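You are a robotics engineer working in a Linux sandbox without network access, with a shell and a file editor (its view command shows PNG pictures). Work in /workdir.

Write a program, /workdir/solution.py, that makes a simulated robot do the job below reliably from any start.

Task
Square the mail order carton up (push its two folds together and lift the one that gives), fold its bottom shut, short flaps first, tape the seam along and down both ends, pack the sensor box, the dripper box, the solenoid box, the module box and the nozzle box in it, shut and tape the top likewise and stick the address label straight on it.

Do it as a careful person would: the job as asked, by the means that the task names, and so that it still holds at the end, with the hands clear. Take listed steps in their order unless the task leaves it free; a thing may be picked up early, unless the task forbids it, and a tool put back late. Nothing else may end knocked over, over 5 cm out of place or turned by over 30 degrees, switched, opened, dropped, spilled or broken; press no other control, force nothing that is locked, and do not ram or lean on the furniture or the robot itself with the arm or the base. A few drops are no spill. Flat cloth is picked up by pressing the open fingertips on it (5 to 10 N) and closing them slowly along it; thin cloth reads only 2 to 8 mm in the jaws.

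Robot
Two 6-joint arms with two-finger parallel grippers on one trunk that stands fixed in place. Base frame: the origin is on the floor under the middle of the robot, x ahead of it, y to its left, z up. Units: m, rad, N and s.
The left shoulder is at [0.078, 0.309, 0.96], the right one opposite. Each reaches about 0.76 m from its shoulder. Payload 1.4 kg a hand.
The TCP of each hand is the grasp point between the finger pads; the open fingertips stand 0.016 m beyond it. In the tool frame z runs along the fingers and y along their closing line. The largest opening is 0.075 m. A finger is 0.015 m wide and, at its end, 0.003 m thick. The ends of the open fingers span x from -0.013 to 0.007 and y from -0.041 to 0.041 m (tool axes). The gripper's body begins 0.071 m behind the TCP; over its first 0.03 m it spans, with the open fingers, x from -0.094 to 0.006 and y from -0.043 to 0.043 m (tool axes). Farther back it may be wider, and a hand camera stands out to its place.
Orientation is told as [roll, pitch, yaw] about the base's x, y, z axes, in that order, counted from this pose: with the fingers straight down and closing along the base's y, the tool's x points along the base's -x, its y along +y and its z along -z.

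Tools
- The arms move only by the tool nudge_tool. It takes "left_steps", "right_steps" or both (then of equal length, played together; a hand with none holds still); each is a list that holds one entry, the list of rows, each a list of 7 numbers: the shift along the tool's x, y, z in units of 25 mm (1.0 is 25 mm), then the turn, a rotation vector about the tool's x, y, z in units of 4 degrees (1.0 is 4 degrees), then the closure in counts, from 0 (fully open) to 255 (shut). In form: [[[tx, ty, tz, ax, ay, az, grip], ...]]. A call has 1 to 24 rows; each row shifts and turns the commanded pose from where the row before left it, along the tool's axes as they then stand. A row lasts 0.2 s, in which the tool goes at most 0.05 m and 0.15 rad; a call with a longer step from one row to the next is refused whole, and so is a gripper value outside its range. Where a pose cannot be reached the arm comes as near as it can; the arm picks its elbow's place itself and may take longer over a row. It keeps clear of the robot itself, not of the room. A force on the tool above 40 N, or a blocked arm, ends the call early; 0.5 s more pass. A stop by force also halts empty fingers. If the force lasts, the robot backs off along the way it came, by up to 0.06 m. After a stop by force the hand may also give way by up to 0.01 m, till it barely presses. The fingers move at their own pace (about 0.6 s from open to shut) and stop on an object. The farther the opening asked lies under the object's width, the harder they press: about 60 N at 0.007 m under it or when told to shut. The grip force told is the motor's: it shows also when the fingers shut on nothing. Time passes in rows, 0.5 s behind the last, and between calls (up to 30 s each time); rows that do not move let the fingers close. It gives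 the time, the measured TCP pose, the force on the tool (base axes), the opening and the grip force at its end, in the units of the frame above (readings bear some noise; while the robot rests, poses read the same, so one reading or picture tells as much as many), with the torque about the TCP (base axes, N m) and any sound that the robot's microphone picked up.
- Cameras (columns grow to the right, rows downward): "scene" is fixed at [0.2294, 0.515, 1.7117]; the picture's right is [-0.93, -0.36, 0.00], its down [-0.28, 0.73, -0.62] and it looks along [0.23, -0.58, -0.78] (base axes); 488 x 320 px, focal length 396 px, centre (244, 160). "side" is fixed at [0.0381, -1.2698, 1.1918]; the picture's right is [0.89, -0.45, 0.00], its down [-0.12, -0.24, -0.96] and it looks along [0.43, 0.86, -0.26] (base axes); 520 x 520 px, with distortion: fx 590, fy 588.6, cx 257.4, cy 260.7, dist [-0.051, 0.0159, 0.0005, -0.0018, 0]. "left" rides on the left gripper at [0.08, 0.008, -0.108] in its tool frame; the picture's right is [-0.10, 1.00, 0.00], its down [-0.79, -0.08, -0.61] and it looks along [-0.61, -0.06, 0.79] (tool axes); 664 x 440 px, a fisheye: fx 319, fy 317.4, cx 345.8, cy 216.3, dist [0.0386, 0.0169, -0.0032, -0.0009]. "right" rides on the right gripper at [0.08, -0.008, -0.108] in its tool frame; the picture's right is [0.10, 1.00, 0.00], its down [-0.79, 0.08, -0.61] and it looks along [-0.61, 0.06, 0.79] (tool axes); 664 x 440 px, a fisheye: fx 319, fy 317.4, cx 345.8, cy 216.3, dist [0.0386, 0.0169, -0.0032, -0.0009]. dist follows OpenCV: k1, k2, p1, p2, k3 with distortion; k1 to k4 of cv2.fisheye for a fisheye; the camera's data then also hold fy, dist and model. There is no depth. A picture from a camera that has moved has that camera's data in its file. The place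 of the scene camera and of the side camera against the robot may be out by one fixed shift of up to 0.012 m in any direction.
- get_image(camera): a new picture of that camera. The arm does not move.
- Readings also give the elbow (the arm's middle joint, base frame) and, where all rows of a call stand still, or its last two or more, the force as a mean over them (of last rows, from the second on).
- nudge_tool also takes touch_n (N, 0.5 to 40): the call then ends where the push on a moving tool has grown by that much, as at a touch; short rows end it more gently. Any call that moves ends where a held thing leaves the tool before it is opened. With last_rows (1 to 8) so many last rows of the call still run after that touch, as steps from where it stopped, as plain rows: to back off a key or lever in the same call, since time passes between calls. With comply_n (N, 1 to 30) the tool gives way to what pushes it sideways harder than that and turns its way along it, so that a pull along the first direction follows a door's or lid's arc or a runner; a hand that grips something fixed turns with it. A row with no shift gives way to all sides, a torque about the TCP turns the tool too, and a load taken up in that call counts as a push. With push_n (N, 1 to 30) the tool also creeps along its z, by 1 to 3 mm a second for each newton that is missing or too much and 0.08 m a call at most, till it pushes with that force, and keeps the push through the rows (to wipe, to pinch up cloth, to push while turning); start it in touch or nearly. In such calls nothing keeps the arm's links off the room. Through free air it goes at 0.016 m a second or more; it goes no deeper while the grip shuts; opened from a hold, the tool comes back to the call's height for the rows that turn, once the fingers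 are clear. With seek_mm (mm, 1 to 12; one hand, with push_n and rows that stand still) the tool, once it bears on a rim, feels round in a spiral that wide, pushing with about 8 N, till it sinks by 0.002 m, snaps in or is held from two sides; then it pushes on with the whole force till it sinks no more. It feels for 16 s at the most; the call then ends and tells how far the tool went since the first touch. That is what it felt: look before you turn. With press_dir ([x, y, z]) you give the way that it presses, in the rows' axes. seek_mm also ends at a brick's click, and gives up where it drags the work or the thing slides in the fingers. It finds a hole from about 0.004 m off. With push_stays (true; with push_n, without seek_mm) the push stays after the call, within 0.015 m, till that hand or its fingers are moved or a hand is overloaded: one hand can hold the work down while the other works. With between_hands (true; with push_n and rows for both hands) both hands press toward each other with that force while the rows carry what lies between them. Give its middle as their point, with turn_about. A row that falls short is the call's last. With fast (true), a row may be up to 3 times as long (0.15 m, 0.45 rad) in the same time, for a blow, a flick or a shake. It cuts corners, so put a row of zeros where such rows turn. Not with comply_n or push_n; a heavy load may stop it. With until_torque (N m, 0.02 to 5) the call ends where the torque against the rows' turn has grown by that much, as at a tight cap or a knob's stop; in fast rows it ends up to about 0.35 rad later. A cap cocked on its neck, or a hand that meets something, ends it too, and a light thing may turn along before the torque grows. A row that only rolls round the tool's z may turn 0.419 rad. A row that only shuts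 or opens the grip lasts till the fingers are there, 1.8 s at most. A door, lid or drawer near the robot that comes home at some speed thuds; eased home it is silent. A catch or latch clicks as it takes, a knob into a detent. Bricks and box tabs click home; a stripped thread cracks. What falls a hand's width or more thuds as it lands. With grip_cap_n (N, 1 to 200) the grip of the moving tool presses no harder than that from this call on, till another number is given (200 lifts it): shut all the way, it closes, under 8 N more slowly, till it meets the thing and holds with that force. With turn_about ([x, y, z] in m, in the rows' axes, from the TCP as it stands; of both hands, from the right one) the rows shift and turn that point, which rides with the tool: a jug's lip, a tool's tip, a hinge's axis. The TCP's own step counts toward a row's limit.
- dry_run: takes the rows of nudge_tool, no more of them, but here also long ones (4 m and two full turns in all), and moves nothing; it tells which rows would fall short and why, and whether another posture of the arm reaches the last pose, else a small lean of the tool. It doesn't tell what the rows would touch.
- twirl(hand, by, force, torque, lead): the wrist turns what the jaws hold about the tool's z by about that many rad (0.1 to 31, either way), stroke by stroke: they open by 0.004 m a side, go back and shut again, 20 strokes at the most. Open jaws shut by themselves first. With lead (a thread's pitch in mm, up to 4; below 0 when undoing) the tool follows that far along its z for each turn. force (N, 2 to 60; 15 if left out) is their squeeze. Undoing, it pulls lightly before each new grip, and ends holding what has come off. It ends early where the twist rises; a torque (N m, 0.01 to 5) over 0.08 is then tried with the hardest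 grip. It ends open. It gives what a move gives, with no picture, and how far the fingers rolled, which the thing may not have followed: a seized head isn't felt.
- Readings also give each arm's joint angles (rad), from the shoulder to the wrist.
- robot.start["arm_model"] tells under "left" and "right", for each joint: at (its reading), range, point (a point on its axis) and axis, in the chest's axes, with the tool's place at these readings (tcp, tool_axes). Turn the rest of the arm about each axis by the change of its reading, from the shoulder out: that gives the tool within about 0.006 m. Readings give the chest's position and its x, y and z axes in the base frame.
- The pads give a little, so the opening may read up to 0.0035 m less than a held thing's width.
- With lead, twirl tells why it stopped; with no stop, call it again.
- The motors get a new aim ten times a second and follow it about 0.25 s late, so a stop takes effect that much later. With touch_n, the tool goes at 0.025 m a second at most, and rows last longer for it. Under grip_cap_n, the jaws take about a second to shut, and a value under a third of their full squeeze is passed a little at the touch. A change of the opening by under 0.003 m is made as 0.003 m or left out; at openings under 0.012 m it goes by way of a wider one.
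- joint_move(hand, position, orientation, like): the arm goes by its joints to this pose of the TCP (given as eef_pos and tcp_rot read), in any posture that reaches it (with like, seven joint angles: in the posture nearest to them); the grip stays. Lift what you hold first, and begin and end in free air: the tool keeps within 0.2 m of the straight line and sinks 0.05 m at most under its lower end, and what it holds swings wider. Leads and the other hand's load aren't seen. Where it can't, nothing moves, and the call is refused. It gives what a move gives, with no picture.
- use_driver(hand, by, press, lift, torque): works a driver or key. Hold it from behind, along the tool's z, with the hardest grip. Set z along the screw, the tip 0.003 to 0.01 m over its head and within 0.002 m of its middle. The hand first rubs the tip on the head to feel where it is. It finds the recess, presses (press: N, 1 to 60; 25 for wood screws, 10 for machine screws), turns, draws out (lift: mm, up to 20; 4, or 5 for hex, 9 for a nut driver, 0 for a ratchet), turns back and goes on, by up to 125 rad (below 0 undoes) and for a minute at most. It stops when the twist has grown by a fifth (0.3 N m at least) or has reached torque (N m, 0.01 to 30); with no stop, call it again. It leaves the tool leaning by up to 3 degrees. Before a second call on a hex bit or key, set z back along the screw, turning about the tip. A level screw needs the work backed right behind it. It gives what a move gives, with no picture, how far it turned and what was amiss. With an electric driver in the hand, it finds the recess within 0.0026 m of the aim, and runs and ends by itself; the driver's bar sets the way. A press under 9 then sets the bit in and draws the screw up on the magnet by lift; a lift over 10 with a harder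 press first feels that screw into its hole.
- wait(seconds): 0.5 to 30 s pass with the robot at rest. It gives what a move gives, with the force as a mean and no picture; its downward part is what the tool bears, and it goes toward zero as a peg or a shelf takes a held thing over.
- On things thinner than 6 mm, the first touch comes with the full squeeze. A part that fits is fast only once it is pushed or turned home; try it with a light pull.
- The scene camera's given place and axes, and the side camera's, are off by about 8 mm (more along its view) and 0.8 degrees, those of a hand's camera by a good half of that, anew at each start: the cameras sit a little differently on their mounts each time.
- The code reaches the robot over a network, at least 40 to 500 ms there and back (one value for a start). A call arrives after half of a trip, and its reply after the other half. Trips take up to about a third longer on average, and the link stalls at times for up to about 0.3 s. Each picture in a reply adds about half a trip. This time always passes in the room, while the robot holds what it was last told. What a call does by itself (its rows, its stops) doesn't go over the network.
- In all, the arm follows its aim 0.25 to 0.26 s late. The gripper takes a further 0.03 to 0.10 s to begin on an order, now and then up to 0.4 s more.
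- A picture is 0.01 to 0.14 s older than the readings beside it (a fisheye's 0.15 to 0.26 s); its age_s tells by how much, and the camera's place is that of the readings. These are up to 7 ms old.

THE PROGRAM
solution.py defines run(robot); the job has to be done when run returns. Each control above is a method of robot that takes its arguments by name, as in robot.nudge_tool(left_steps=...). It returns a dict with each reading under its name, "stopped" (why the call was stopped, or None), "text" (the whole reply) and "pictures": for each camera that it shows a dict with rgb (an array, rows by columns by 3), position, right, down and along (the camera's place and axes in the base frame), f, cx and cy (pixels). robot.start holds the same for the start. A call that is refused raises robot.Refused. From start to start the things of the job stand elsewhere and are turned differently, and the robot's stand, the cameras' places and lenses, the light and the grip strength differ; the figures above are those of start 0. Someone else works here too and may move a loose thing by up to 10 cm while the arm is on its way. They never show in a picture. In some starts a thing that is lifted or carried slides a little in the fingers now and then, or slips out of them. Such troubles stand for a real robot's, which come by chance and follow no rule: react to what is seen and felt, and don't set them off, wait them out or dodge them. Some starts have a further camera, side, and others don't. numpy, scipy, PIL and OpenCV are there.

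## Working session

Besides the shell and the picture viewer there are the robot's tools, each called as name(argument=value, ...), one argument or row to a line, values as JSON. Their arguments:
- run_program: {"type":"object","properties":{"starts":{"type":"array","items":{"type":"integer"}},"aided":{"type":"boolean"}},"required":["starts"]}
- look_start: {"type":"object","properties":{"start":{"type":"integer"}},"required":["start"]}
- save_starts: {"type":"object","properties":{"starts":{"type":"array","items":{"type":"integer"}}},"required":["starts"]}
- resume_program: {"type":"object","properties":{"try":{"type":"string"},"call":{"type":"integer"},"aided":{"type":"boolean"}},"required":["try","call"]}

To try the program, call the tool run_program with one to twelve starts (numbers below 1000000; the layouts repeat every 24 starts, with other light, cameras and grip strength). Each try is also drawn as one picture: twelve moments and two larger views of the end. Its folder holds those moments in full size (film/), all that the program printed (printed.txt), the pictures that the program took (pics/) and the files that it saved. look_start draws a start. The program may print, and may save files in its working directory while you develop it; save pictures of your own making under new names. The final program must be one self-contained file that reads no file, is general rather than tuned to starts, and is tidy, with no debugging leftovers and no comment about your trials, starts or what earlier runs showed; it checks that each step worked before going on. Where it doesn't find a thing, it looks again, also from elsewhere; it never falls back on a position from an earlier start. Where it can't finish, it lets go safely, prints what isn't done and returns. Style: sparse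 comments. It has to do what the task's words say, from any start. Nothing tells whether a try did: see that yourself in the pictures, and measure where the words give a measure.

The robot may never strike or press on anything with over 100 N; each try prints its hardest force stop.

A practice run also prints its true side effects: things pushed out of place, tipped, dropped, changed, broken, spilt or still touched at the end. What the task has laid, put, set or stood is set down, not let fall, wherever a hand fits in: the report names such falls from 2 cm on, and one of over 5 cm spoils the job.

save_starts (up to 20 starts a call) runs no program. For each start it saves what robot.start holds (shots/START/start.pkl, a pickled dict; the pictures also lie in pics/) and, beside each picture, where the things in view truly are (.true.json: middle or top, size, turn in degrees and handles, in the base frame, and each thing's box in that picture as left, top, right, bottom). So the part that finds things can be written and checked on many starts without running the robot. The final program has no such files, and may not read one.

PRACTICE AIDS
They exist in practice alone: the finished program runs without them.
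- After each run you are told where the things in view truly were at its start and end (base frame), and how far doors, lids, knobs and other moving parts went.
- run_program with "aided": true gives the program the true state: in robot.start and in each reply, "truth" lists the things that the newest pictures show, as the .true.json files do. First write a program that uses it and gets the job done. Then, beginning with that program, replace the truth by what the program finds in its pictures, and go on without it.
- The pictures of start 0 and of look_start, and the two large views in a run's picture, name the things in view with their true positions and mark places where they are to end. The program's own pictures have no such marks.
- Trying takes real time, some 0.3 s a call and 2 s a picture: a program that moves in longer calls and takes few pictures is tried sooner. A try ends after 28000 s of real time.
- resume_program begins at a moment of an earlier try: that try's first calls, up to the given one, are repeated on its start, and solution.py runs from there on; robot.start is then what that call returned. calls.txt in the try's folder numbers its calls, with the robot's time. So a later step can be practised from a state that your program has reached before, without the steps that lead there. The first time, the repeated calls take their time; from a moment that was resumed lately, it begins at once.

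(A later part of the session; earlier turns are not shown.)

```bash
cd /workdir; sed -n 520,1010p src/job.py
```

```text
        S = self.seam_frame()
        heading, lean, spin, along, side = grid(np.arange(-75, 31, 15) * D2R, np.arange(25, 71, 15) * D2R, np.arange(-90, 91, 45) * D2R,
                                                (-0.06, -0.03, 0, 0.03, 0.06), (-0.06, -0.045))
        options = tip_pose(apply(S, np.c_[along, side, 0 * side]), aimed(self.left.heading(S[:3, 3]) + heading, lean, spin))
        self.press_top(options, 0, partner, 0.3 * lean + 5 * np.abs(along + 0.02))

    def lift_off(self, arm, height=0.06):
        arm.push = None
        self.follow({arm: pose(height * EZ) @ arm.goal}, 0.08)

    def roller(self, S):
        return apply(inv(S) @ self.right.T @ inv(self.grasp), ROLLER)

    def roll(self, S, along, up, tilt, push=(0, 0), speed=0.04):
        """Rolls the gun to a place in the seam's frame, pressing by push; tells where the roller has got to."""
        R = self.right
        R.push = S[:3, :3] @ [push[0], 0, push[1]]
        self.follow({R: pose(self.drift * S[:3, 1]) @ self.rolling(S, along, up, tilt)}, speed)
        at = self.roller(S)
        self.drift = np.clip(self.drift - 0.5 * at[1], -0.012, 0.012)
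        print('      roll', np.round([along * 1e3, up * 1e3, tilt]), push, '->', (at * 1e3).round(), felt(R) @ S[:3, :3] // 0.5 / 2)  #dev
        return at[0], at[2]

    def start_tape(self, S):
        L, R, r, end = self.left, self.right, ROLLER_R, LONG / 2 + CARD
        partner = R.solve(np.array([self.rolling(S, a, r, -10) for a in (-end, -0.08, -0.035)]))[0]
        along, lean, twist, flip = grid((0.02, 0.035, 0.05), np.arange(-30, 61, 10) * D2R, np.arange(-20, 21, 10) * D2R, (1, -1))
        A = rz(twist) @ frame(ry(lean) @ -EZ, y=flip[:, None] * EY)
        self.press_top(S @ tip_pose(np.outer(along, EX), A), 0.075, partner, np.abs(twist) + 0.5 * np.abs(lean - 0.3) + 5 * along, True)
        R.point, self.drift = apply(inv(self.grasp), ROLLER), 0.0
        self.reach(R, self.rolling(S, -end - r - 0.03, -0.04, -10))
        self.refine(R, within=0.003)
        self.roll(S, -end - r, -0.04, -10)
        self.roll(S, -end - r, -0.04, -10, (7, 0))
        wall = self.roll(S, -end - r, -0.012, -10, (7, 1))[0]
        for up in np.arange(-0.002, 0.03, 0.005):
            if self.roll(S, wall, up, -10, (5, 1))[0] > wall + r:
                break
        else:
            raise Failed("the tape gun doesn't get over the edge")
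        for along in np.linspace(wall + r + 0.022, -0.04, 3):
            at = self.roll(S, along, r, -10, (1, -8))
            if at[1] < 0:
                raise Failed("the tape gun has slipped off the top")

    def end_tape(self, S):
        L, R, r, end = self.left, self.right, ROLLER_R, LONG / 2 + CARD
        self.lift_off(L)
        self.park(L)
        for along, tilt in ((0, -20), (0.045, -33), (0.085, -45)):
            top = self.roll(S, along, r, tilt, (1, -8))[1]
        partner = R.solve(np.array([self.rolling(S, *p) for p in ((0.09, r, -45), (end + r, -0.05, -48), (end + r, -0.04, -15))]))[0]
        self.brace(partner)
        for along in np.arange(end - 0.01, end + 0.04, 0.007):
            if self.roll(S, along, r, -48, (1, -6))[1] < top - r:
                break
        else:
            raise Failed("the tape gun doesn't get over the far edge")
        self.roll(S, end + r, top - r - 0.016, -48, (0, -1))
        self.snapped = False
        for down in np.arange(0.018, 0.06, 0.008):
            if self.roll(S, end + r, top - r - down, -48, (-7, -1))[1] < -0.04 or self.snapped:
                break
        for tilt in (-48, -40, -32, -24, -16, -8):
            if not self.snapped and tilt > -48:
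                self.roll(S, end + max(r, 0.025 * math.sin((tilt + 64) * D2R)), -0.046, tilt, (-5, 0))
            if self.snapped:
                break
        for along, up in ((0.03, -0.045), (0.04, 0), (0.02, 0.05)):
            self.roll(S, end + r + along, up, tilt)
        R.push, R.point = None, TIP * EZ
        self.lift_off(L)

    def tape(self):
        self.park(self.left)
        self.take_gun(self.things["gun"][0], TAPING_GRASP)
        self.see_carton()
        S = self.seam_frame()
        self.start_tape(S)
        self.aid_note('mid tape')  #dev
        self.end_tape(S)
        self.park(self.left)
        self.put_gun(self.gun_spot)
        self.carton.flaps[self.carton.upper] = math.pi / 2
        self.see_carton()
        self.aid_tape()  #dev
        if self.carton.flaps[self.carton.upper, ::2].min() > 80 * D2R:
            self.taped, self.long_flaps_shut = self.taped + 1, False

    def box_grasps(self, name):
        """Tool poses in a box's frame that take it from above, and what each costs."""
        half = self.things[name][1]
        turns = np.arange(4) if half[0] < 0.033 else np.array([0, 2])
        tilt, turn, along = grid(np.arange(-55, 56, 5) * D2R, turns, (-0.022, -0.011, 0, 0.011, 0.022))
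        spot = np.c_[along, 0 * along, 0 * along + max(0.023 - half[2], half[2] - 0.014)]
        G = pose(np.zeros(3), rz(turn * math.pi / 2)) @ pose(spot, aimed(0, tilt))
        keep = np.abs(along) < half[turn.astype(int) % 2] - 0.007
        return G[keep], (0.2 * np.abs(tilt) + 15 * np.abs(along) + 0.5 * (turn % 2))[keep]

    def box_balls(self, name, grasp):
        half = self.things[name][1]
        size = 0.7 * half[2]
        centres = grid((-1, 0, 1), (-1, 1), (-1, 1)).T * (half - 0.8 * size)
        return np.c_[apply(inv(grasp), centres), np.full(len(centres), size)]

    def rate_grasps(self, arm, name, T, carton=None):
        """Scores tool poses at which the open hand comes down on a box."""
        table, *rest = self.fixed((name,))
        ways = pose([[0, 0, 0], [0, 0, 0.04]]) @ T.reshape(-1, 1, 4, 4)
        score = self.rate(arm, ways, rest + (carton or self.carton).boxes(), [table], 0.075, False, keep=2500)
        return score.reshape(T.shape[:-2])

    def take_box(self, arm, name, P, grasp):
        T = P @ grasp
        self.clear_of(arm, T[None])
        self.reach(arm, pose(0.045 * EZ) @ T, 0.075)
        self.refine(arm, within=0.003)
        off = self.glance(arm, name)
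        T = off @ T
        self.follow({arm: [pose(0.04 * EZ) @ T, T]}, 0.06)
        self.jaws({arm: 0}, grip_cap_n=14)
        print('took', name, arm.gap, arm.force)  #dev
        if arm.gap < 0.02:
            raise Failed("the fingers have missed the %s box" % name)
        if arm.gap > 2 * self.things[name][1][int(abs(grasp[1, 1]) > 0.5)] + 0.002:
            grasp = inv(self.things[name][0]) @ T
        arm.holds, arm.held, self.grasp = name, self.box_balls(name, grasp), grasp
        self.follow({arm: pose(0.045 * EZ) @ T}, 0.08)

    def slot_grasps(self, name, carton):
        """The grasps with which the left hand can set a box into its slot, and what each costs."""
        G, cost = self.box_grasps(name)
        F, T = floor_frame(carton), self.slot(name, carton) @ G
        gap = 2 * self.things[name][1][1] + 0.006
        score = self.rate(self.left, np.stack([over_slot(F, T), T], 1), end_walls(F), (), gap, False) - 9 * (np.abs(G[:, 1, 1]) < 0.5)
        keep = score > min(0.5, score.max() - 0.15)
        return G[keep], cost[keep] - score[keep]

    def slot(self, name, carton):
        along, row, under = SLOTS[name]
        return floor_frame(carton) @ pose([along, row, self.things[name][1][2] + (2 * self.things[under][1][2] if under else 0)])

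    def free_spots(self, name):
        """Places on the table for a box, and what each is worth: most where it is out of the way and ready to be packed."""
        L, half = self.left, self.things[name][1]
        x, y, twist = grid(np.arange(self.edge + 0.045, 0.68, 0.025), np.arange(-0.1, self.rims[1] - 0.04, 0.025), (-0.5, 0, 0.5))
        spots = pose(np.c_[x, y, 0 * x + TABLE + half[2]], rz(np.arctan2(y - L.base[1], x - L.base[0]) + twist))
        rim = grid((-1, 0, 1), (-1, 0, 1), (0,)).T * half @ np.swapaxes(spots[:, :3, :3], 1, 2) + spots[:, None, :3, 3]
        room = box_distance(rim, self.everything((name, "table"))).min(-1)
        aside = box_distance(rim, self.work_zone()).min(-1) > 0.02
        keep = (room > 0.022) & (norm(spots[:, :3, 3] - self.things[name][0][:3, 3]) > 0.02)
        if not keep.any():
            raise Failed("there is no free spot for the %s box" % name)
        spots, packing = spots[keep], standing(PACKING)
        G, cost = self.slot_grasps(name, packing)
        ready = self.rate_grasps(L, name, spots[:, None] @ G[np.argsort(cost)[:4]], packing).max(1)
        worth = np.maximum(ready, -1) + (2 * aside + 8 * np.minimum(room, 0.045) + 0.5 * y)[keep]
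        worth -= 8 * np.maximum(norm(spots[:, :2, 3] - L.base[:2]) - 0.55, 0)
        return np.vstack([spots, spots @ pose(np.zeros(3), rz(math.pi))]), np.tile(worth, 2)

    def restage(self, name):
        """Moves a box to a better spot; a hand that can't stand square to it takes it askew."""
        P, half = self.things[name]
        spots, worth = self.free_spots(name)
        G, cost = self.box_grasps(name)
        twist, side = grid((0, -0.35, 0.35), (0, -0.2, 0.2, -0.38, 0.38))
        askew = P @ pose(np.outer(0.02 * np.abs(side), EZ), rz(twist) @ rx(side))
        cost = cost + np.outer(2.5 * np.abs(twist) + 4 * np.abs(side), 1 + 9 * (np.abs(G[:, 1, 1]) < 0.5))
        plans = []
        for arm in self.arms:
            picks = self.rate_grasps(arm, name, askew[:, None] @ G)
            totals = 2 * picks - cost
            some = np.argsort(-totals.max(0))[:20]
            skew = totals.argmax(0)[some]
            best = np.argsort(30 * np.maximum(norm(spots[:, :2, 3] - arm.base[:2]) - 0.62, 0) - worth)[:120]
            score = np.minimum(self.rate_grasps(arm, name, spots[best, None] @ G[some]), picks[skew, some])
            total = score + totals[skew, some] + worth[best, None] - 9 * (score < 0)
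            i, j = np.unravel_index(total.argmax(), total.shape)
            plans.append((total[i, j], score[i, j], arm, askew[skew[j]], G[some[j]]))
        _, score, arm, taken, grasp = max(plans, key=lambda plan: plan[0])
        print('restage', name, arm.hand, score.round(2), (logr((inv(P) @ taken)[:3, :3]) / D2R).round()[::2])  #dev
        if score > -0.3:
            self.take_box(arm, name, taken, grasp)
            self.set_down(arm)

    def set_down(self, arm):
        name, grasp = arm.holds, self.grasp
        spots, worth = self.free_spots(name)
        score = self.rate_grasps(arm, name, spots @ grasp)
        spot = spots[np.argmax(score + worth - 9 * (score < 0))]
        print('   to', spot[:2, 3])  #dev
        self.reach(arm, pose(0.04 * EZ) @ spot @ grasp)
        self.refine(arm, within=0.004)
        self.aid_note('carry', arm)  #dev
        self.follow({arm: pose(-0.002 * EZ) @ spot @ grasp}, 0.05)
        self.jaws({arm: 0.075})
        arm.release()
        self.things[name] = spot, self.things[name][1]
        self.follow({arm: pose(0.05 * EZ) @ arm.goal}, 0.1)
        self.seek(name, self.shoot(arm, "scene"))

    def packing_grasp(self, name, carton):
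        """The best grasp that takes a box from where it lies to its slot, and its score."""
        G, cost = self.slot_grasps(name, carton)
        score = self.rate_grasps(self.left, name, self.things[name][0] @ np.stack([G, pose(np.zeros(3), rz(math.pi)) @ G]), carton)
        turned, k = np.unravel_index(np.argmax(2 * score - cost), score.shape)
        return self.things[name][0] @ pose(np.zeros(3), rz(turned * math.pi)), G[k], score[turned, k]

    def in_the_way(self, name):
        P, half = self.things[name]
        near = box_distance(apply(P, grid((-1, 0, 1), (-1, 0, 1), (0,)).T * half), self.work_zone()).min() < 0.005
        return near or self.packing_grasp(name, standing(PACKING))[2] < 0.1

    def work_zone(self):
        half = np.array([LONG / 2 + 0.015, WIDE / 2 + 0.015, 0.1])
        zone = [(pose([x, y, TABLE], rz(yaw)), half) for x, y, yaw in (SHORT_FLAPS, TAPING, TIPPING, PACKING)]
        return zone + [(self.carton.T, np.array([HIGH_LONG + FLAP, LONG / 2 + 0.025, 0.1]))] * bool(self.carton.shear < 0.5)

    def clear_work_zone(self):
        """Moves the boxes that are in the way, or that couldn't be taken later, to spots beside the work."""
        for _ in range(3):
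            for name in sorted(SLOTS, key=lambda name: -self.things[name][0][1, 3]):
                if self.in_the_way(name):
                    self.restage(name)
        self.cleared = True

    def slot_way(self, name, grasp):
        """Tool poses from above the open carton down to a box's slot, with the hand's camera inside the near flap."""
        L, F, T = self.left, floor_frame(self.carton), self.slot(name, self.carton) @ grasp
        last = over_slot(F, T)
        heights = np.linspace(0.238, last[2, 3] - FLOOR, 9)
        rows = SLOTS[name][1] * np.clip((0.203 - heights) / 0.09, 0, 1)
        s, lean = grid(np.arange(-0.03, 0.081, 0.005), np.arange(15, 61, 5) * D2R)
        options = F @ np.array([pose(np.c_[s, 0 * s + y, 0 * s + z], aimed(0, lean)) for y, z in zip(rows, heights)])
        options[-1] = last
        held, L.held = L.held, self.box_balls(name, grasp)
        try:
            way = self.thread(L, options, [end_walls(F)] * 9, [()] * 9, 2 * self.things[name][1][1], what="reaching into the carton")
        finally:
            L.held = held
        return np.concatenate([way, [T]])

    def pack_box(self, name):
        L = self.left
        P, grasp, score = self.packing_grasp(name, self.carton)
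        print('pack', name, score.round(2), 'tilt', (math.acos(-grasp[2, 2]) / D2R) // 1, grasp[:3, 3])  #dev
        if score < -0.1:
            return self.restage(name)
        way = self.slot_way(name, grasp)
        self.take_box(L, name, P, grasp)
        self.clear_of(L, way)
        self.reach(L, way[0])
        self.confirm(L)
        self.follow({L: way[1:-1]}, 0.08)
        self.refine(L, within=0.002)
        self.aid_note('carry', L)  #dev
        self.follow({L: pose(-0.002 * EZ) @ way[-1]}, 0.04)
        errs(self)  #dev
        if (L.T - way[-1])[2, 3] > 0.008:
            self.follow({L: way[-2::-1]}, 0.1)
            raise Failed("the %s box doesn't go down into its place" % name)
        self.jaws({L: L.gap + 0.009})
        L.release()
        self.packed[name] = True
        self.follow({L: way[-2::-1]}, 0.1)
        self.aid_note('packed', L)  #dev

    def label_spot(self):
        """Where the label's middle goes: on the right half of the top, its long side along the seam."""
        return self.foot_frame() @ pose([0, -0.04, 2 * HIGH_LONG + 1.5 * CARD])

    def label_way(self, spot, grasp):
        """Tool poses that touch the label's far edge down, lay it flat from there and draw away."""
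        steps = ((0.076, 0.1, 25), (0.076, 0.07, 25), (0.077, 0.056, 25), (0.089, 0.038, 25), (0.096, 0.02, 25), (0.098, 0.009, 27),
                 (0.098, 0.014, 27), (0.135, 0.022, 27), (0.14, 0.08, 27))
        return np.stack([spot @ tip_pose([LABEL[0] - back, 0, up], ry(pitch * D2R) @ grasp) for back, up, pitch in steps], -3)

    def take_label(self):
        L = self.left
        self.seek("feeder")
        P = self.things["feeder"][0]
        heading, pitch, flip = grid(np.arange(-30, 31, 10) * D2R, np.arange(5, 31, 5) * D2R, (1, -1))
        grasp = frame(rz(heading)[..., 0], y=flip[:, None] * EZ)
        T = P @ tip_pose([0.016 - LABEL[0], 0, 0], ry(pitch) @ grasp)
        pick = np.stack([pose(-0.04 * P[:3, 0]) @ T, T, pose(0.04 * EZ) @ T, pose(0.1 * EZ) @ T], 1)
        feeder = P @ FEEDER[0], FEEDER[1]
        score = np.minimum(self.rate(L, pick, self.everything(("feeder",)), [feeder], 0.03, False),
                           self.rate(L, self.label_way(self.label_spot(), grasp), self.fixed(), self.carton.boxes(), 0.0, False))
        k = np.argmax(score - np.abs(heading) - pitch)
        print('label', score[k], heading[k] / D2R, pitch[k] / D2R, flip[k])  #dev
        self.clear_of(L, pick[k])
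        self.reach(L, pick[k, 0], 0.03)
        self.refine(L, within=0.002)
        self.aid_note('label near', L)  #dev
        self.follow({L: pick[k, 1]}, 0.05)
        self.refine(L, within=0.002)
        self.jaws({L: 0}, grip_cap_n=20)
        self.follow({L: pick[k, 2:]}, 0.05)
        self.grasp, L.holds = grasp[k], "label"
        self.aid_note('label held', L)  #dev
        sheet = np.c_[grid((0.025, 0.055, 0.085), (-0.022, 0.022)).T, np.zeros(6)] @ ry(0.23).T
        L.held = np.c_[sheet @ grasp[k] + TIP * EZ, np.full(6, 0.02)]

    def stick_label(self):
        L, R, spot = self.left, self.right, self.label_spot()
        way = self.label_way(spot, self.grasp)
        press = [(0.03, 0, 0.07), (0.03, 0, 0.015), (0.03, 0, 0), (0, 0, 0)]
        rub = [(x, y, 0) for y, s in ((0, 1), (0.028, -1), (-0.028, 1)) for x in (-0.058 * s, 0, 0.058 * s)]
        apart_from = [L.solve(way[5])[0]] * len(press) + [False] * len(rub)
        tips = apply(spot, press + rub)
        poses = self.tip_way(R, tips, np.tile(-EZ, (len(tips), 1)), [self.carton] * len(tips), range(12), apart_from, "pressing the label")
        self.reach(L, way[0])
        self.confirm(L)
        self.follow({L: way[1]}, 0.06)
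        self.refine(L)
        L.held = None
        self.follow({L: way[2:6]}, 0.03)
        self.reach(R, poses[0], 0)
        self.follow({R: poses[1]}, 0.06)
        self.refine(R, within=0.003)
        R.push = -5 * EZ
        self.follow({R: poses[2:4]}, 0.04)
        self.follow({L: way[6]}, 0.04, grips={L: 0.014})
        L.release()
        self.labelled = True
        self.follow({L: way[7:]}, 0.04)
        self.brace(R.solve(poses[3:])[0])
        self.follow({R: poses[4:]}, 0.05)
        self.lift_off(R)
        self.lift_off(L)
        self.see_carton()

    def slide_carton(self, target):
        """Pinches an upright flap and slides the carton to a place (x, y, yaw)."""
        c, end = self.carton, self.carton.upper
        S, goal = self.foot_frame(), pose([*target[:2], TABLE], rz(target[2]))
        moves = np.array([between(S, goal, t) for t in np.linspace(0, 1, 4)]) @ inv(S)
        walls = [i for i in range(4) if abs(c.flaps[end, i]) < 20 * D2R]
        wall, along, lean, flip = grid(walls, (-0.04, 0, 0.04), np.arange(-60, 61, 10) * D2R, (1, -1))
        out = (2 * end - 1) * EX
        grasps = c.plates()[0][4 + 4 * end + wall.astype(int)] @ pose(
            (FLAP / 2 - 0.02) * out + np.outer(along, EY), frame(rz(lean) @ -out, y=flip[:, None] * EZ))
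        ways = moves @ grasps[:, None]
        ways = np.concatenate([pose(0.05 * EZ) @ ways[:, :1], ways, pose(0.05 * EZ) @ ways[:, -1:]], 1)
        best = None
        for arm in self.arms:
            fits = self.rate(arm, ways[:, :2], c.boxes(), gap=0.05, partner=False) > 0.4
            score = self.rate(arm, ways, self.fixed(), gap=0.05, partner=False) - 20.0 * ~fits - 5 * np.abs(along) - 0.2 * np.abs(lean)
            if best is None or score.max() > best[0]:
                best = score.max(), arm, ways[score.argmax()]
        score, arm, way = best
        print('slide', arm.hand, score)  #dev
        if score < -0.5:
            raise Failed("no hand can take the carton to its place")
        self.clear_of(arm, way)
        self.reach(arm, way[0], 0.05)
        self.refine(arm, within=0.004)
        self.confirm(arm)
        self.follow({arm: way[1]}, 0.08)
        self.pinch(arm, 60)
        self.follow({arm: way[2:-1]}, 0.08)
        self.refine(arm, within=0.004)
        self.jaws({arm: 0.05})
        arm.release()
        self.follow({arm: way[-1]}, 0.1)
        c.moved(moves[-1])
        self.see_carton()

    def clear_of(self, arm, way):
        """Parks the other hand if it is in this one's way."""
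        if self.clearance(arm, arm.solve(way)[0], ()).min() < 0.05:
            self.park(self.other(arm))


    def back_off(self, arm):
        """Draws a hand a little away from what it touches."""
        arm.push, arm.point, arm.goal = None, TIP * EZ, arm.T
        if arm.holds == "carton":
            self.jaws({arm: 0.03}, grip_cap_n=200)
            arm.release()
        elif arm.holds in (*BOXES, "gun") and arm.gap < 0.008:
            arm.release()
        elif not arm.holds and arm.grip > 250 and arm.gap > 0.008:
            self.jaws({arm: 0.075})
        if self.clearance(arm, arm.q, self.everything()) < 0.012:
            ways = unit(grid((-1, 0, 1), (-1, 0, 1), (0.01, 1, 3)).T - 0.5 * arm.T[:3, 2])
            options = pose(ways[:, None] * np.array([0.015, 0.03, 0.05])[:, None]) @ arm.T
            q, margin = arm.solve(options)
            room = np.minimum(self.clearance(arm, q, self.everything()), 0.03)
            self.follow({arm: options[np.argmax(room.sum(1) + 0.3 * np.minimum(margin.min(1), 0))]}, 0.06)
        if not arm.synced:
            self.sync(arm)

    def recover(self):
        """Takes the hands off the work and finds everything anew."""
        for arm in self.arms:
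            self.back_off(arm)
        if not self.unknown:
            for arm in self.arms:
                if arm.holds:
                    self.park(arm)
            self.see_carton()
            for name in ("gun", *BOXES):
                if name not in (*self.packed, self.left.holds, self.right.holds):
                    self.seek(name, self.shoot(*self.arms, "scene"))
        self.unsure = False

    def stands_at(self, place, slack=1):
        return np.all(np.array(apart(self.foot_frame(), pose([*place[:2], TABLE], rz(place[2])))) < slack * np.array([0.015, 0.08]))

    def opening_step(self):
        c = self.carton
        if not self.cleared:
            return "make room", self.clear_work_zone
        if c.shear < 20 * D2R and any(plan := self.flat_plan()):
            return "push the flat carton into reach", self.place_flat, *plan
        if not c.stands and c.shear < 70 * D2R:
            return "square the carton up", self.square
        return "stand the carton up", self.stand_up, 0, 28 * D2R, (0.455, -0.12)

    def closing_step(self, end):
        flaps, name = self.carton.flaps[end] / D2R, ("bottom", "top")[end]
        place = TAPING if end or flaps[1::2].min() > 78 or flaps[::2].max() > 15 else SHORT_FLAPS
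        if self.long_flaps_shut and flaps[::2].min() > 38:
            return "tape the " + name, self.tape
        if not self.stands_at(place, 1 + 2 * (flaps.max() > 15 and (end or place is SHORT_FLAPS))) and flaps[::2].max() < 15:
            return "slide the carton to close the " + name, self.slide_carton, place
        if flaps[::2].max() < 15 and flaps[1::2].min() < 78:
            for wall in (1, 3):
                if flaps[wall] < 15:
                    return "bend a short %s flap" % name, self.break_crease, wall
            return "fold the short %s flaps" % name, (self.shut_short_flaps, self.latch_short_flaps)[end]
        for wall in (0, 2):
            if flaps[wall] < 15:
                return "bend a long %s flap" % name, self.break_crease, wall
        return "fold the long %s flaps" % name, self.shut_long_flaps

    def next_step(self):
        """What is to be done now, going by the state of things: words, a method and its arguments."""
        c = self.carton
        if self.unsure:
            return "look things over", self.recover
        if not self.calibrated:
            return "find the flat carton", self.calibrate
        if self.unknown:
            return "find the things on the table", self.survey
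        for arm in self.arms:
            if arm.holds == "gun":
                return "lay the tape gun down", self.put_gun, self.gun_spot
            if arm.holds in BOXES:
                return "set the %s box down" % arm.holds, self.set_down, arm
        if self.taped < 2 and not self.gun_is_ready():
            return "turn the tape gun round", self.stage_gun
        if self.taped == 0:
            return self.closing_step(0) if c.stands else self.opening_step()
        if self.taped == 1:
            if not c.stands:
                return "stand the carton on its bottom", self.stand_up, 1, PACKING[2] - math.pi / 2, PACKING[:2]
            if not c.upper:
                return ("tip the carton over", self.lay_down) if self.stands_at(TIPPING, 2) else ("slide the carton round", self.herd, TIPPING)
            for name in SLOTS:
                if name not in self.packed:
                    if not self.stands_at(PACKING, 1 + bool(self.packed)):
                        return "slide the carton to pack it", self.slide_carton, PACKING
                    return "pack the %s box" % name, self.pack_box, name
            return self.closing_step(1)
        if not self.gun_home:
            return "put the tape gun back", self.return_gun
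        if not self.labelled:
            return ("stick the label on", self.stick_label) if self.left.holds else ("take the label", self.take_label)
        return None

    def work(self):
        tries = collections.Counter()
        while step := self.next_step():
            words, method, *arguments = step
            tries[words] += 1
            if tries[words] > (30 if self.unsure else 6):
                print("Gave up trying to", words)
                break
            self.aid_step(words)  #dev
            try:
                method(*arguments)
            except Failed as error:
                print("Couldn't %s: %s" % (words, error))
                self.unsure = True
        for arm in self.arms:
            self.back_off(arm)
            self.park(arm)
```

```bash
cd /workdir; cat src/see.py
```

```text
# ---------------------------------------------------------------- finding things in pictures
# colours as log(R/G) and log(B/G), counted from the table's
COLOURS = [("table", 0, 0), ("grey", 0.13, -0.12), ("card", 0.33, -0.41), ("tape", 0.52, -0.7), ("red", 0.9, -0.13), ("red", 0.55, -0.13),
           ("blue", -0.3, 0.4), ("green", -0.5, -0.42), ("green", -0.2, -0.3), ("teal", -0.5, -0.09), ("yellow", 0.33, -0.95),
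           ("yellow", 0.22, -0.6), ("purple", 0.33, 0.48)]
KINDS = [*dict.fromkeys(colour[0] for colour in COLOURS), "white", "dark", "hidden"]
KIND_OF = np.array([KINDS.index(colour[0]) for colour in COLOURS], np.uint8)[
    norm(grid(*[np.arange(-80, 80) / 50] * 2).T[:, None] - [colour[1:] for colour in COLOURS]).argmin(1)].reshape(160, 160)
TABLE_SPOTS = grid(np.linspace(0.38, 0.8, 30), np.linspace(-0.75, 0.35, 70), (TABLE,)).T


def worth(rest=-0.25, **given):
    """What a point of a model gains by falling on each kind of pixel."""
    return np.array([{"table": -1, "dark": 0, "hidden": 0, **given}.get(kind, rest) for kind in KINDS], np.float32)


def among(*kinds):
    return np.isin(KINDS, kinds)


class Shot(View):
    """A picture whose pixels are sorted by colour; the robot, given as spheres, hides some."""

    def __init__(self, pic, T, spheres, tint=None):
        super().__init__(pic)
        self.T = T
        logs = np.log(cv2.GaussianBlur(self.rgb.astype(np.float32), (0, 0), 0.7) + 8)
        tone = logs @ np.array([[1, 0, 1 / 3], [-1, -1, 1 / 3], [0, 1, 1 / 3]], np.float32)
        uv = self.project(TABLE_SPOTS)
        table = self.sample(tone, uv[np.all((uv > 0) & (uv < self.size - 1), 1)])[0]
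        self.tint = np.array([-0.12, 0.1, 5.0]) if tint is None else tint
        for reach in (0.12, 0.06) if tint is None else (0.05,):
            like = table[(norm(table[:, :2] - self.tint[:2]) < reach) & (table[:, 2] > 4.2)]
            if len(like) > 40:
                self.tint = np.median(like, 0)
        self.tone = tone - self.tint.astype(np.float32)
        u, v, light = cv2.split(self.tone)
        self.kind = KIND_OF[tuple(np.clip(c * 50 + 80.5, 0, 159).astype(np.int16) for c in (u, v))]
        self.kind[(self.kind == 1) & (light > 0.08) | (self.kind < 2) & (logs[..., 0] > 5.49)] = KINDS.index("white")
        self.kind[(self.kind < 2) & (light < -0.6)] = KINDS.index("dark")
        self.kind[cv2.morphologyEx((self.kind == 0).astype(np.uint8), cv2.MORPH_TOPHAT, np.ones((5, 5))) > 0] = KINDS.index("grey")
        near = np.zeros_like(self.kind)
        for level, swell in ((1, 1.9), (2, 1.1)):
            for centre, p, radius in zip(self.project(spheres[0]), apply(inv(T), spheres[0]), spheres[1]):
                if p[2] > 0.3 * norm(p) and norm(p) > radius + 0.03:
                    cv2.circle(near, centre.astype(int).tolist(), int(self.f[0] * (swell * radius / norm(p) + 0.012 * (3 - level))), level, -1)
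        self.kind[near + (self.kind == KINDS.index("dark")) > 1] = KINDS.index("hidden")
        self.kind[[0, -1]] = self.kind[:, [0, -1]] = KINDS.index("hidden")

    def kinds(self, uv):
        at = np.clip(uv + 0.5, 0, self.size - 1).astype(np.int32)
        return self.kind[at[..., 1], at[..., 0]]

    def edges(self, uv, normal, span, inside, rim):
        """Looks along normals for an edge of a thing of the inside colours: gives its offset, its strength, and if it could show."""
        t = np.arange(-math.ceil(span.max()) - 3, math.ceil(span.max()) + 4.0)
        line = uv[:, None] + normal[:, None] * t[:, None]
        aside = normal[:, None, ::-1] * [1.0, -1.0]
        tone = sum(self.sample(self.tone, line + k * aside) for k in (-1.2, 0, 1.2)) / 3
        step = norm((tone[:, 3:-1] - tone[:, 1:-3]) * [1.5, 1.5, 1])
        before, here, after = step[:, :-2], step[:, 1:-1], step[:, 2:]
        kind, t = self.kinds(line), t[3:-3]
        blind = among("hidden", *["dark"] * (not inside[KINDS.index("white")]))[kind]
        inner, outer = inside[kind[:, :-6]] | inside[kind[:, 1:-5]], inside[kind[:, 6:]] & inside[kind[:, 5:-1]]
        fits = np.where(rim[:, None], inner & ~outer & ~blind[:, 6:], (inner | outer) & (kind[:, 3:-3] != len(KINDS) - 1))
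        strength = np.minimum(here / 0.3, 1) * (fits & (here >= before) & (here >= after) & (np.abs(t) <= span[:, None]))
        rows, k = np.arange(len(uv)), np.argmax(strength / (1 + (t / span[:, None]) ** 2), 1)
        a, b, c = before[rows, k], here[rows, k], after[rows, k]
        middle = len(t) // 2
        return t[k] + 0.5 * (a - c) / np.minimum(a - 2 * b + c, -1e-6), strength[rows, k], ~blind[:, middle:middle + 7:6].any(1)


def hit_depth(origin, dirs, poses, halves):
    """Distance along each ray to the nearest box (inf where it misses all)."""
    o = ((origin - poses[:, None, :3, 3]) @ poses[:, :3, :3])[:, 0].T[..., None]
    per = 1 / (np.moveaxis(poses[:, :3, :3], 2, 0) @ dirs.T + 1e-12)
    middle, half = -o * per, np.abs(halves.T[..., None] * per)
    near, far = (middle - half).max(0), (middle + half).min(0)
    return np.where((near <= far) & (far > 0), near, np.inf).min(0)


def edge_samples(halves, step):
    """Points along the boxes' edges: box index, place and direction in the box's frame."""
    parts = []
    for (box, half), a in itertools.product(enumerate(halves), range(3)):
        if half[a] > 0.005:
            n = max(2, int(2 * half[a] / step))
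            pts = np.roll(grid((np.arange(n) + 0.5) / n * 2 - 1, (-1, 1), (-1, 1)).T, a, 1) * half
            parts.append((np.full(len(pts), box), pts, np.tile(np.eye(3)[a], (len(pts), 1))))
    return [np.concatenate(part) for part in zip(*parts)]


def place(poses, idx, pts):
    T = np.take(poses[..., :3, :], idx, -3)
    return T[..., 0] * pts[:, :1] + T[..., 1] * pts[:, 1:2] + T[..., 2] * pts[:, 2:] + T[..., 3]


def in_view(shot, points, ahead, poses, halves):
    """Pixels, picture normals and distances of edge points, and which of them the boxes leave in view."""
    uv = shot.project(points)
    along = shot.project(ahead) - uv
    rays, far = unit(points - shot.T[:3, 3]), norm(points - shot.T[:3, 3])
    seen = np.all((uv > 4) & (uv < shot.size - 5), 1) & (norm(along) * far > 0.25 * shot.f[0] * norm(ahead - points))
    seen &= hit_depth(shot.T[:3, 3], rays, poses, halves) > far - 0.002
    return uv, unit(along[:, ::-1] * [1, -1] + 1e-9), far, seen


def scan(shots, points, gains, make, axes, count=1):
    """Searches a grid for poses at which the points fall well on their colours; gives the best few with their scores."""
    gains = np.broadcast_to(gains, (len(points), len(KINDS)))

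    def score(X):
        T = make(X)
        P = points @ np.swapaxes(T[:, :3, :3], 1, 2) + T[:, None, :3, 3]
        return sum(gains[np.arange(len(points)), shot.kinds(shot.project(P))].mean(1) for shot in shots)

    cells, step = grid(*axes).T, np.array([axis[1] - axis[0] for axis in axes])
    moves, scores, found = grid(*[(-1, 0, 1)] * len(axes)).T * step, score(cells), []
    for _ in range(count):
        X = cells[np.argsort(-scores)[:12]]
        for level in (2, 4):
            X = np.unique((X[:, None] + moves / level).reshape(-1, len(axes)), axis=0)
            rated = score(X)
            X = X[np.argsort(-rated)[:12]]
        found.append((X[0], rated.max()))
        scores[np.all(np.abs(cells - X[0]) < 2.1 * step, 1)] = -np.inf
    return found


def fit(shots, shape, halves, sigma, inside, spans, x=None, inner=False, step=0.008):
    """Fits the parameters of boxes to the edges in the shots; gives them, their information and the share of the outline found."""
    idx, pts, dirs = edge_samples(halves, step)
    prior = np.diag(np.asarray(sigma, float) ** -2)
    x = np.zeros(len(sigma)) if x is None else x
    for span in spans:
        poses = np.array([shape(x + 1e-4 * e) for e in np.eye(len(x) + 1, len(x), -1)])
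        points, ahead = place(poses, idx, pts), place(poses[0], idx, pts + 0.002 * dirs)
        rows = []
        for shot in shots:
            uv, normal, far, seen = in_view(shot, points[0], ahead, poses[0], halves)
            k = np.flatnonzero(seen)
            if len(k) > 3:
                rays = shot.rays(uv[k] + normal[k] * np.array([0.1, 2.5, -0.1, -2.5])[:, None, None]).reshape(-1, 3)
                plus, minus = np.isfinite(hit_depth(shot.T[:3, 3], rays, poses[0], halves)).reshape(2, 2, -1).any(1)
                normal[k[plus]] *= -1
                k, rim = k[inner | (plus != minus)], (plus != minus)[inner | (plus != minus)]
            if len(k) > 3:
                reach = np.maximum(span * shot.f[0] / far[k], 2.5)
                slopes = ((shot.project(points[1:, k]) - uv[k]) * normal[k]).sum(-1).T / 1e-4
                rows.append((slopes, reach, rim, *shot.edges(uv[k], normal[k], reach, inside, rim)))
        if not rows:
            return x, prior, 0.0
        J, reach, rim, offset, strength, open_view = (np.concatenate(column) for column in zip(*rows))
        dx = np.zeros(len(x))
        for share in (0.6, 0.4, 0.25, 0.25):
            scale = np.maximum(share * reach, 0.8)
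            weight = strength * np.where(rim, 1, 0.4) / (scale ** 2 + (offset - J @ dx) ** 2) / (1 + ((offset - J @ dx) / scale) ** 2 / 4)
            info = (J.T * weight) @ J / 4 + prior
            dx = np.linalg.solve(info, J.T @ (weight * offset) / 4 - prior @ x)
        x = x + dx
    found = (strength > 0.3) & (np.abs(offset - J @ dx) < 0.6 * reach)
    return x, info, (found & rim & open_view).sum() / ((rim & open_view).sum() + 6)


def planar(x):
    x = np.asarray(x, float)
    return pose(x[..., :3] * [1, 1, 0], rz(x[..., 2]))


def face_points(poses, halves, count):
    """Points strewn over the boxes' faces, the more the nearer to an edge."""
    rng = np.random.default_rng(1)
    areas = (np.prod(halves, -1, keepdims=True) / halves).ravel()
    box, axis = np.divmod(np.searchsorted(np.cumsum(areas) / areas.sum(), (np.arange(count) + 0.5) / count), 3)
    pts = np.sin(rng.uniform(-1.3, 1.3, (count, 3)))
    pts[np.arange(count), axis] = np.where(axis == 2, 1, np.sign(pts[np.arange(count), axis]))
    return place(np.asarray(poses), box, pts * np.asarray(halves)[box])


# ---------------------------------------------------------------- the things on the table
BOXES = {"sensor": ("blue", (0.085, 0.05, 0.04)), "dripper": ("green", (0.075, 0.048, 0.035)), "solenoid": ("red", (0.065, 0.045, 0.04)),
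         "module": ("teal", (0.06, 0.042, 0.032)), "nozzle": ("yellow", (0.06, 0.04, 0.03))}
CARD_COLOURS, ON_CARD = among("card", "tape"), worth(-0.7, card=0.4, tape=0)
LABEL, LABEL_HIGH = np.array([0.057, 0.038]), TABLE + 0.075
FEEDER = pose([0.026, 0, -0.0375]), np.array([0.059, 0.06, 0.0375])
GUN_HIGH, HUB, HANDLE = TABLE + 0.029, (np.array([0.036, 0.008, 0.026]), 0.036), (pose([-0.089, -0.0175, 0]), np.array([0.063, 0.009, 0.015]))
BOARD = pose([0, 0, 0], ry(-60 * D2R)) @ pose([0.15, 0, 0]), np.array([0.152, 0.212, 0.001])


def around(centre, reach, step):
    return centre + np.arange(-math.ceil(reach / step), math.ceil(reach / step) + 1) * step


def surest(finds):
    return max(finds, key=lambda found: found[-1])


def find(shots, parts, colours, points, gains, high, axes, spans=(0.008, 0.004, 0.003)):
    """Finds a thing that stands on the table: its pose, its half sizes and the share of its outline found."""
    poses, halves = (np.array(column) for column in zip(*parts))

    def settled(T):
        x, _, share = fit(shots, lambda x: T @ planar(x) @ poses, halves, (0.008, 0.008, 0.15), among(*colours), spans, step=0.005)
        return T @ planar(x), halves[0], share

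    return surest(settled(pose(high * EZ) @ planar(x)) for x, _ in scan(shots, points, gains, lambda X: pose(high * EZ) @ planar(X), axes, 4))


def area(centre, reach, step):
    return [around(c, r, step) for c, r in zip(centre, np.broadcast_to(reach, 2))]


def find_box(shots, name, centre, reach, floor=TABLE):
    """Finds a box by its colour, on its bottom or, failing that, on a side or an end."""
    colour, size = BOXES[name]
    lump = face_points([np.eye(4)], [0.4 * np.array(size)], 33)
    spot, amount = scan(shots, lump, worth(0, table=0, **{colour: 1}), lambda X: pose(np.c_[X, np.full(len(X), floor + 0.02)]),
                        area(centre, reach, 0.015))[0]
    gains, finds = worth(-0.4, white=0.35, grey=0.2, **{colour: 0.5}), []
    for order in ((0, 1, 2), (0, 2, 1), (1, 2, 0)):
        half = np.take(size, order) / 2
        T, _, share = find(shots, [(np.eye(4), half)], (colour, "white"), face_points([np.eye(4)], [half], 100), gains, floor + half[2],
                           [*area(spot, 0.024, 0.008), np.arange(12) * math.pi / 12], (0.012, 0.007, 0.004, 0.003))
        finds.append((T, half, share * (amount > 0.08) - 0.1 * bool(finds)))
        if share > 0.75:
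            break
    return surest(finds)


def find_gun(shots, centre, reach):
    middle, radius = HUB
    ring = rz(np.arange(12) * math.pi / 6)[..., 0]
    hub = [(pose(middle, rz(k * math.pi / 6)), radius * np.array([0.975, 0.26, 0.03])) for k in range(6)]
    red = np.vstack([middle + 0.8 * radius * ring, face_points(*zip(HANDLE), 30)])
    gains = np.array([worth(red=1)] * len(red) + [worth(tape=1, card=0.7)] * len(ring))
    return find(shots, [HANDLE, *hub], ("red",), np.vstack([red, middle + 0.047 * ring]), gains, GUN_HIGH,
                [*area(centre, reach, 0.02), around(0, 3, 0.2)])


def find_feeder(shots, centre, reach):
    half = np.r_[LABEL, 0.0002]
    sheet, sides = face_points([np.eye(4)], [half], 50), face_points(*zip(FEEDER), 90)
    sides = sides[(sides[:, 2] < -0.04) & (sides[:, 0] > 0)]
    gains = np.array([worth(white=0.6, grey=0.3, dark=-0.3)] * len(sheet) + [worth(-0.5, dark=0.6, table=-0.7)] * len(sides))
    return find(shots, [(np.eye(4), half)], ("white",), np.vstack([sheet, sides]), gains, LABEL_HIGH,
                [*area(centre, reach, 0.02), around(0, 0.8, 0.2)])


def find_board(shots, centre, reach):
    points = face_points(*zip(BOARD), 120)
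    return find(shots, [BOARD], ("white",), points, worth(white=1, grey=0), TABLE,
                [*area(centre, reach, 0.03), around(0, 0.6, 0.15)], (0.02, 0.01, 0.006))


def find_thing(shots, name, centre, reach):
    if name in BOXES:
        return find_box(shots, name, centre, reach)
    return {"gun": find_gun, "feeder": find_feeder, "board": find_board}[name](shots, centre, reach)


def find_edge(shots, points, way, places):
    """Where the table begins, going one way from these points."""
    probe = np.vstack([points + off * way for off in (0.005, 0.015, 0.025, -0.005, -0.015, -0.025)])
    gains = np.repeat([worth(0, table=1), worth(0, table=-1)], len(probe) // 2, 0)
    return scan(shots, probe, gains, lambda X: pose(X * way), [places])[0][0][0]


def altered(carton, x):
    """The carton shifted, turned and sheared by the first four of x, and its upper flaps bent by the rest."""
    M, flaps = pose(carton.middle[:3, 3]), carton.flaps.copy()
    flaps[carton.upper, :len(x) - 4] += x[4:]
    return Carton(M @ planar(x) @ inv(M) @ carton.T, carton.shear + x[3], flaps)


def flap_evidence(shots, carton, wall, angles):
    """How well the pictures bear out each of these angles of an upper flap."""
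    end, (poses, halves) = carton.upper, carton.plates()
    k, out = 4 + 4 * end + wall, 2 * end - 1
    hinge = poses[wall] @ pose(out * halves[wall, 0] * EX)
    frames, wide = hinge @ pose(np.zeros(3), ry(-out * angles)), halves[k, 1]
    free, sides = grid((FLAP,), np.linspace(-0.92, 0.92, 18) * wide, (0,)).T, grid(np.linspace(0.03, FLAP, 7), (-wide, wide), (0,)).T
    local, dirs = np.vstack([free, sides]) * [out, 1, 1], np.repeat([EY, EX], [len(free), len(sides)], 0)
    points, ahead, inner = ((p @ np.swapaxes(frames[:, :3, :3], 1, 2) + frames[:, None, :3, 3]).reshape(-1, 3)
                            for p in (local, local + 0.002 * dirs, local * [0.93, 0.93, 1]))
    total = np.zeros(len(points))
    for shot in shots:
        uv, normal, far, seen = in_view(shot, points, ahead, np.delete(poses, k, 0), np.delete(halves, k, 0))
        if seen.any():
            span = np.maximum(0.003 * shot.f[0] / far[seen], 1.5)
            _, strength, open_view = shot.edges(uv[seen], normal[seen], span, CARD_COLOURS, np.zeros(seen.sum(), bool))
            total[seen] += (np.sqrt(strength) - 0.45) * open_view + 0.7 * np.minimum(ON_CARD[shot.kinds(shot.project(inner[seen]))], 0)
    return total.reshape(len(angles), -1).mean(1)


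def find_carton(shots, guess, reach, turn, bent=True):
    """The carton near where and how it is expected, and the share of its outline found."""
    halves = guess.plates()[1]
    lying = not guess.stands and bent and guess.shear > 0.1
    finds = []
    for shear in guess.shear + np.array([0, -0.3, 0.3, -0.6, -0.9] if lying else [0]):
        carton = guess.but(shear=shear)
        M = pose(carton.middle[:3, 3])
        points = face_points(inv(M) @ carton.plates()[0], halves, 240)
        x, score = scan(shots, points, ON_CARD, lambda X: M @ planar(X), [*area((0, 0), reach, 0.024), around(0, turn, 0.14)])[0]
        finds.append((altered(carton, np.r_[x, 0]), score))
    carton = surest(finds)[0]
    sigma = [0.015, 0.015, 0.1, 0.2 if lying else 0.04 if carton.stands else 1e-4]
    carton = altered(carton, fit(shots, lambda x: altered(carton, x).plates()[0], halves, sigma, CARD_COLOURS, (0.016, 0.008))[0])
    if carton.stands and bent:
        angles = np.arange(-21, 142, 3) * D2R
        for wall in (0, 2, 1, 3) * 2:
            doubt = np.minimum(((angles - guess.flaps[guess.upper, wall]) / 0.6) ** 2, 1)
            carton = carton.folded(carton.upper, (wall,), angles[np.argmax(flap_evidence(shots, carton, wall, angles) - 0.15 * doubt)])
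    sigma = sigma + [0.05] * 4 * carton.stands
    x, _, share = fit(shots, lambda x: altered(carton, x).plates()[0], halves, sigma, CARD_COLOURS, (0.008, 0.004, 0.003), inner=carton.stands)
    return altered(carton, x), share
```

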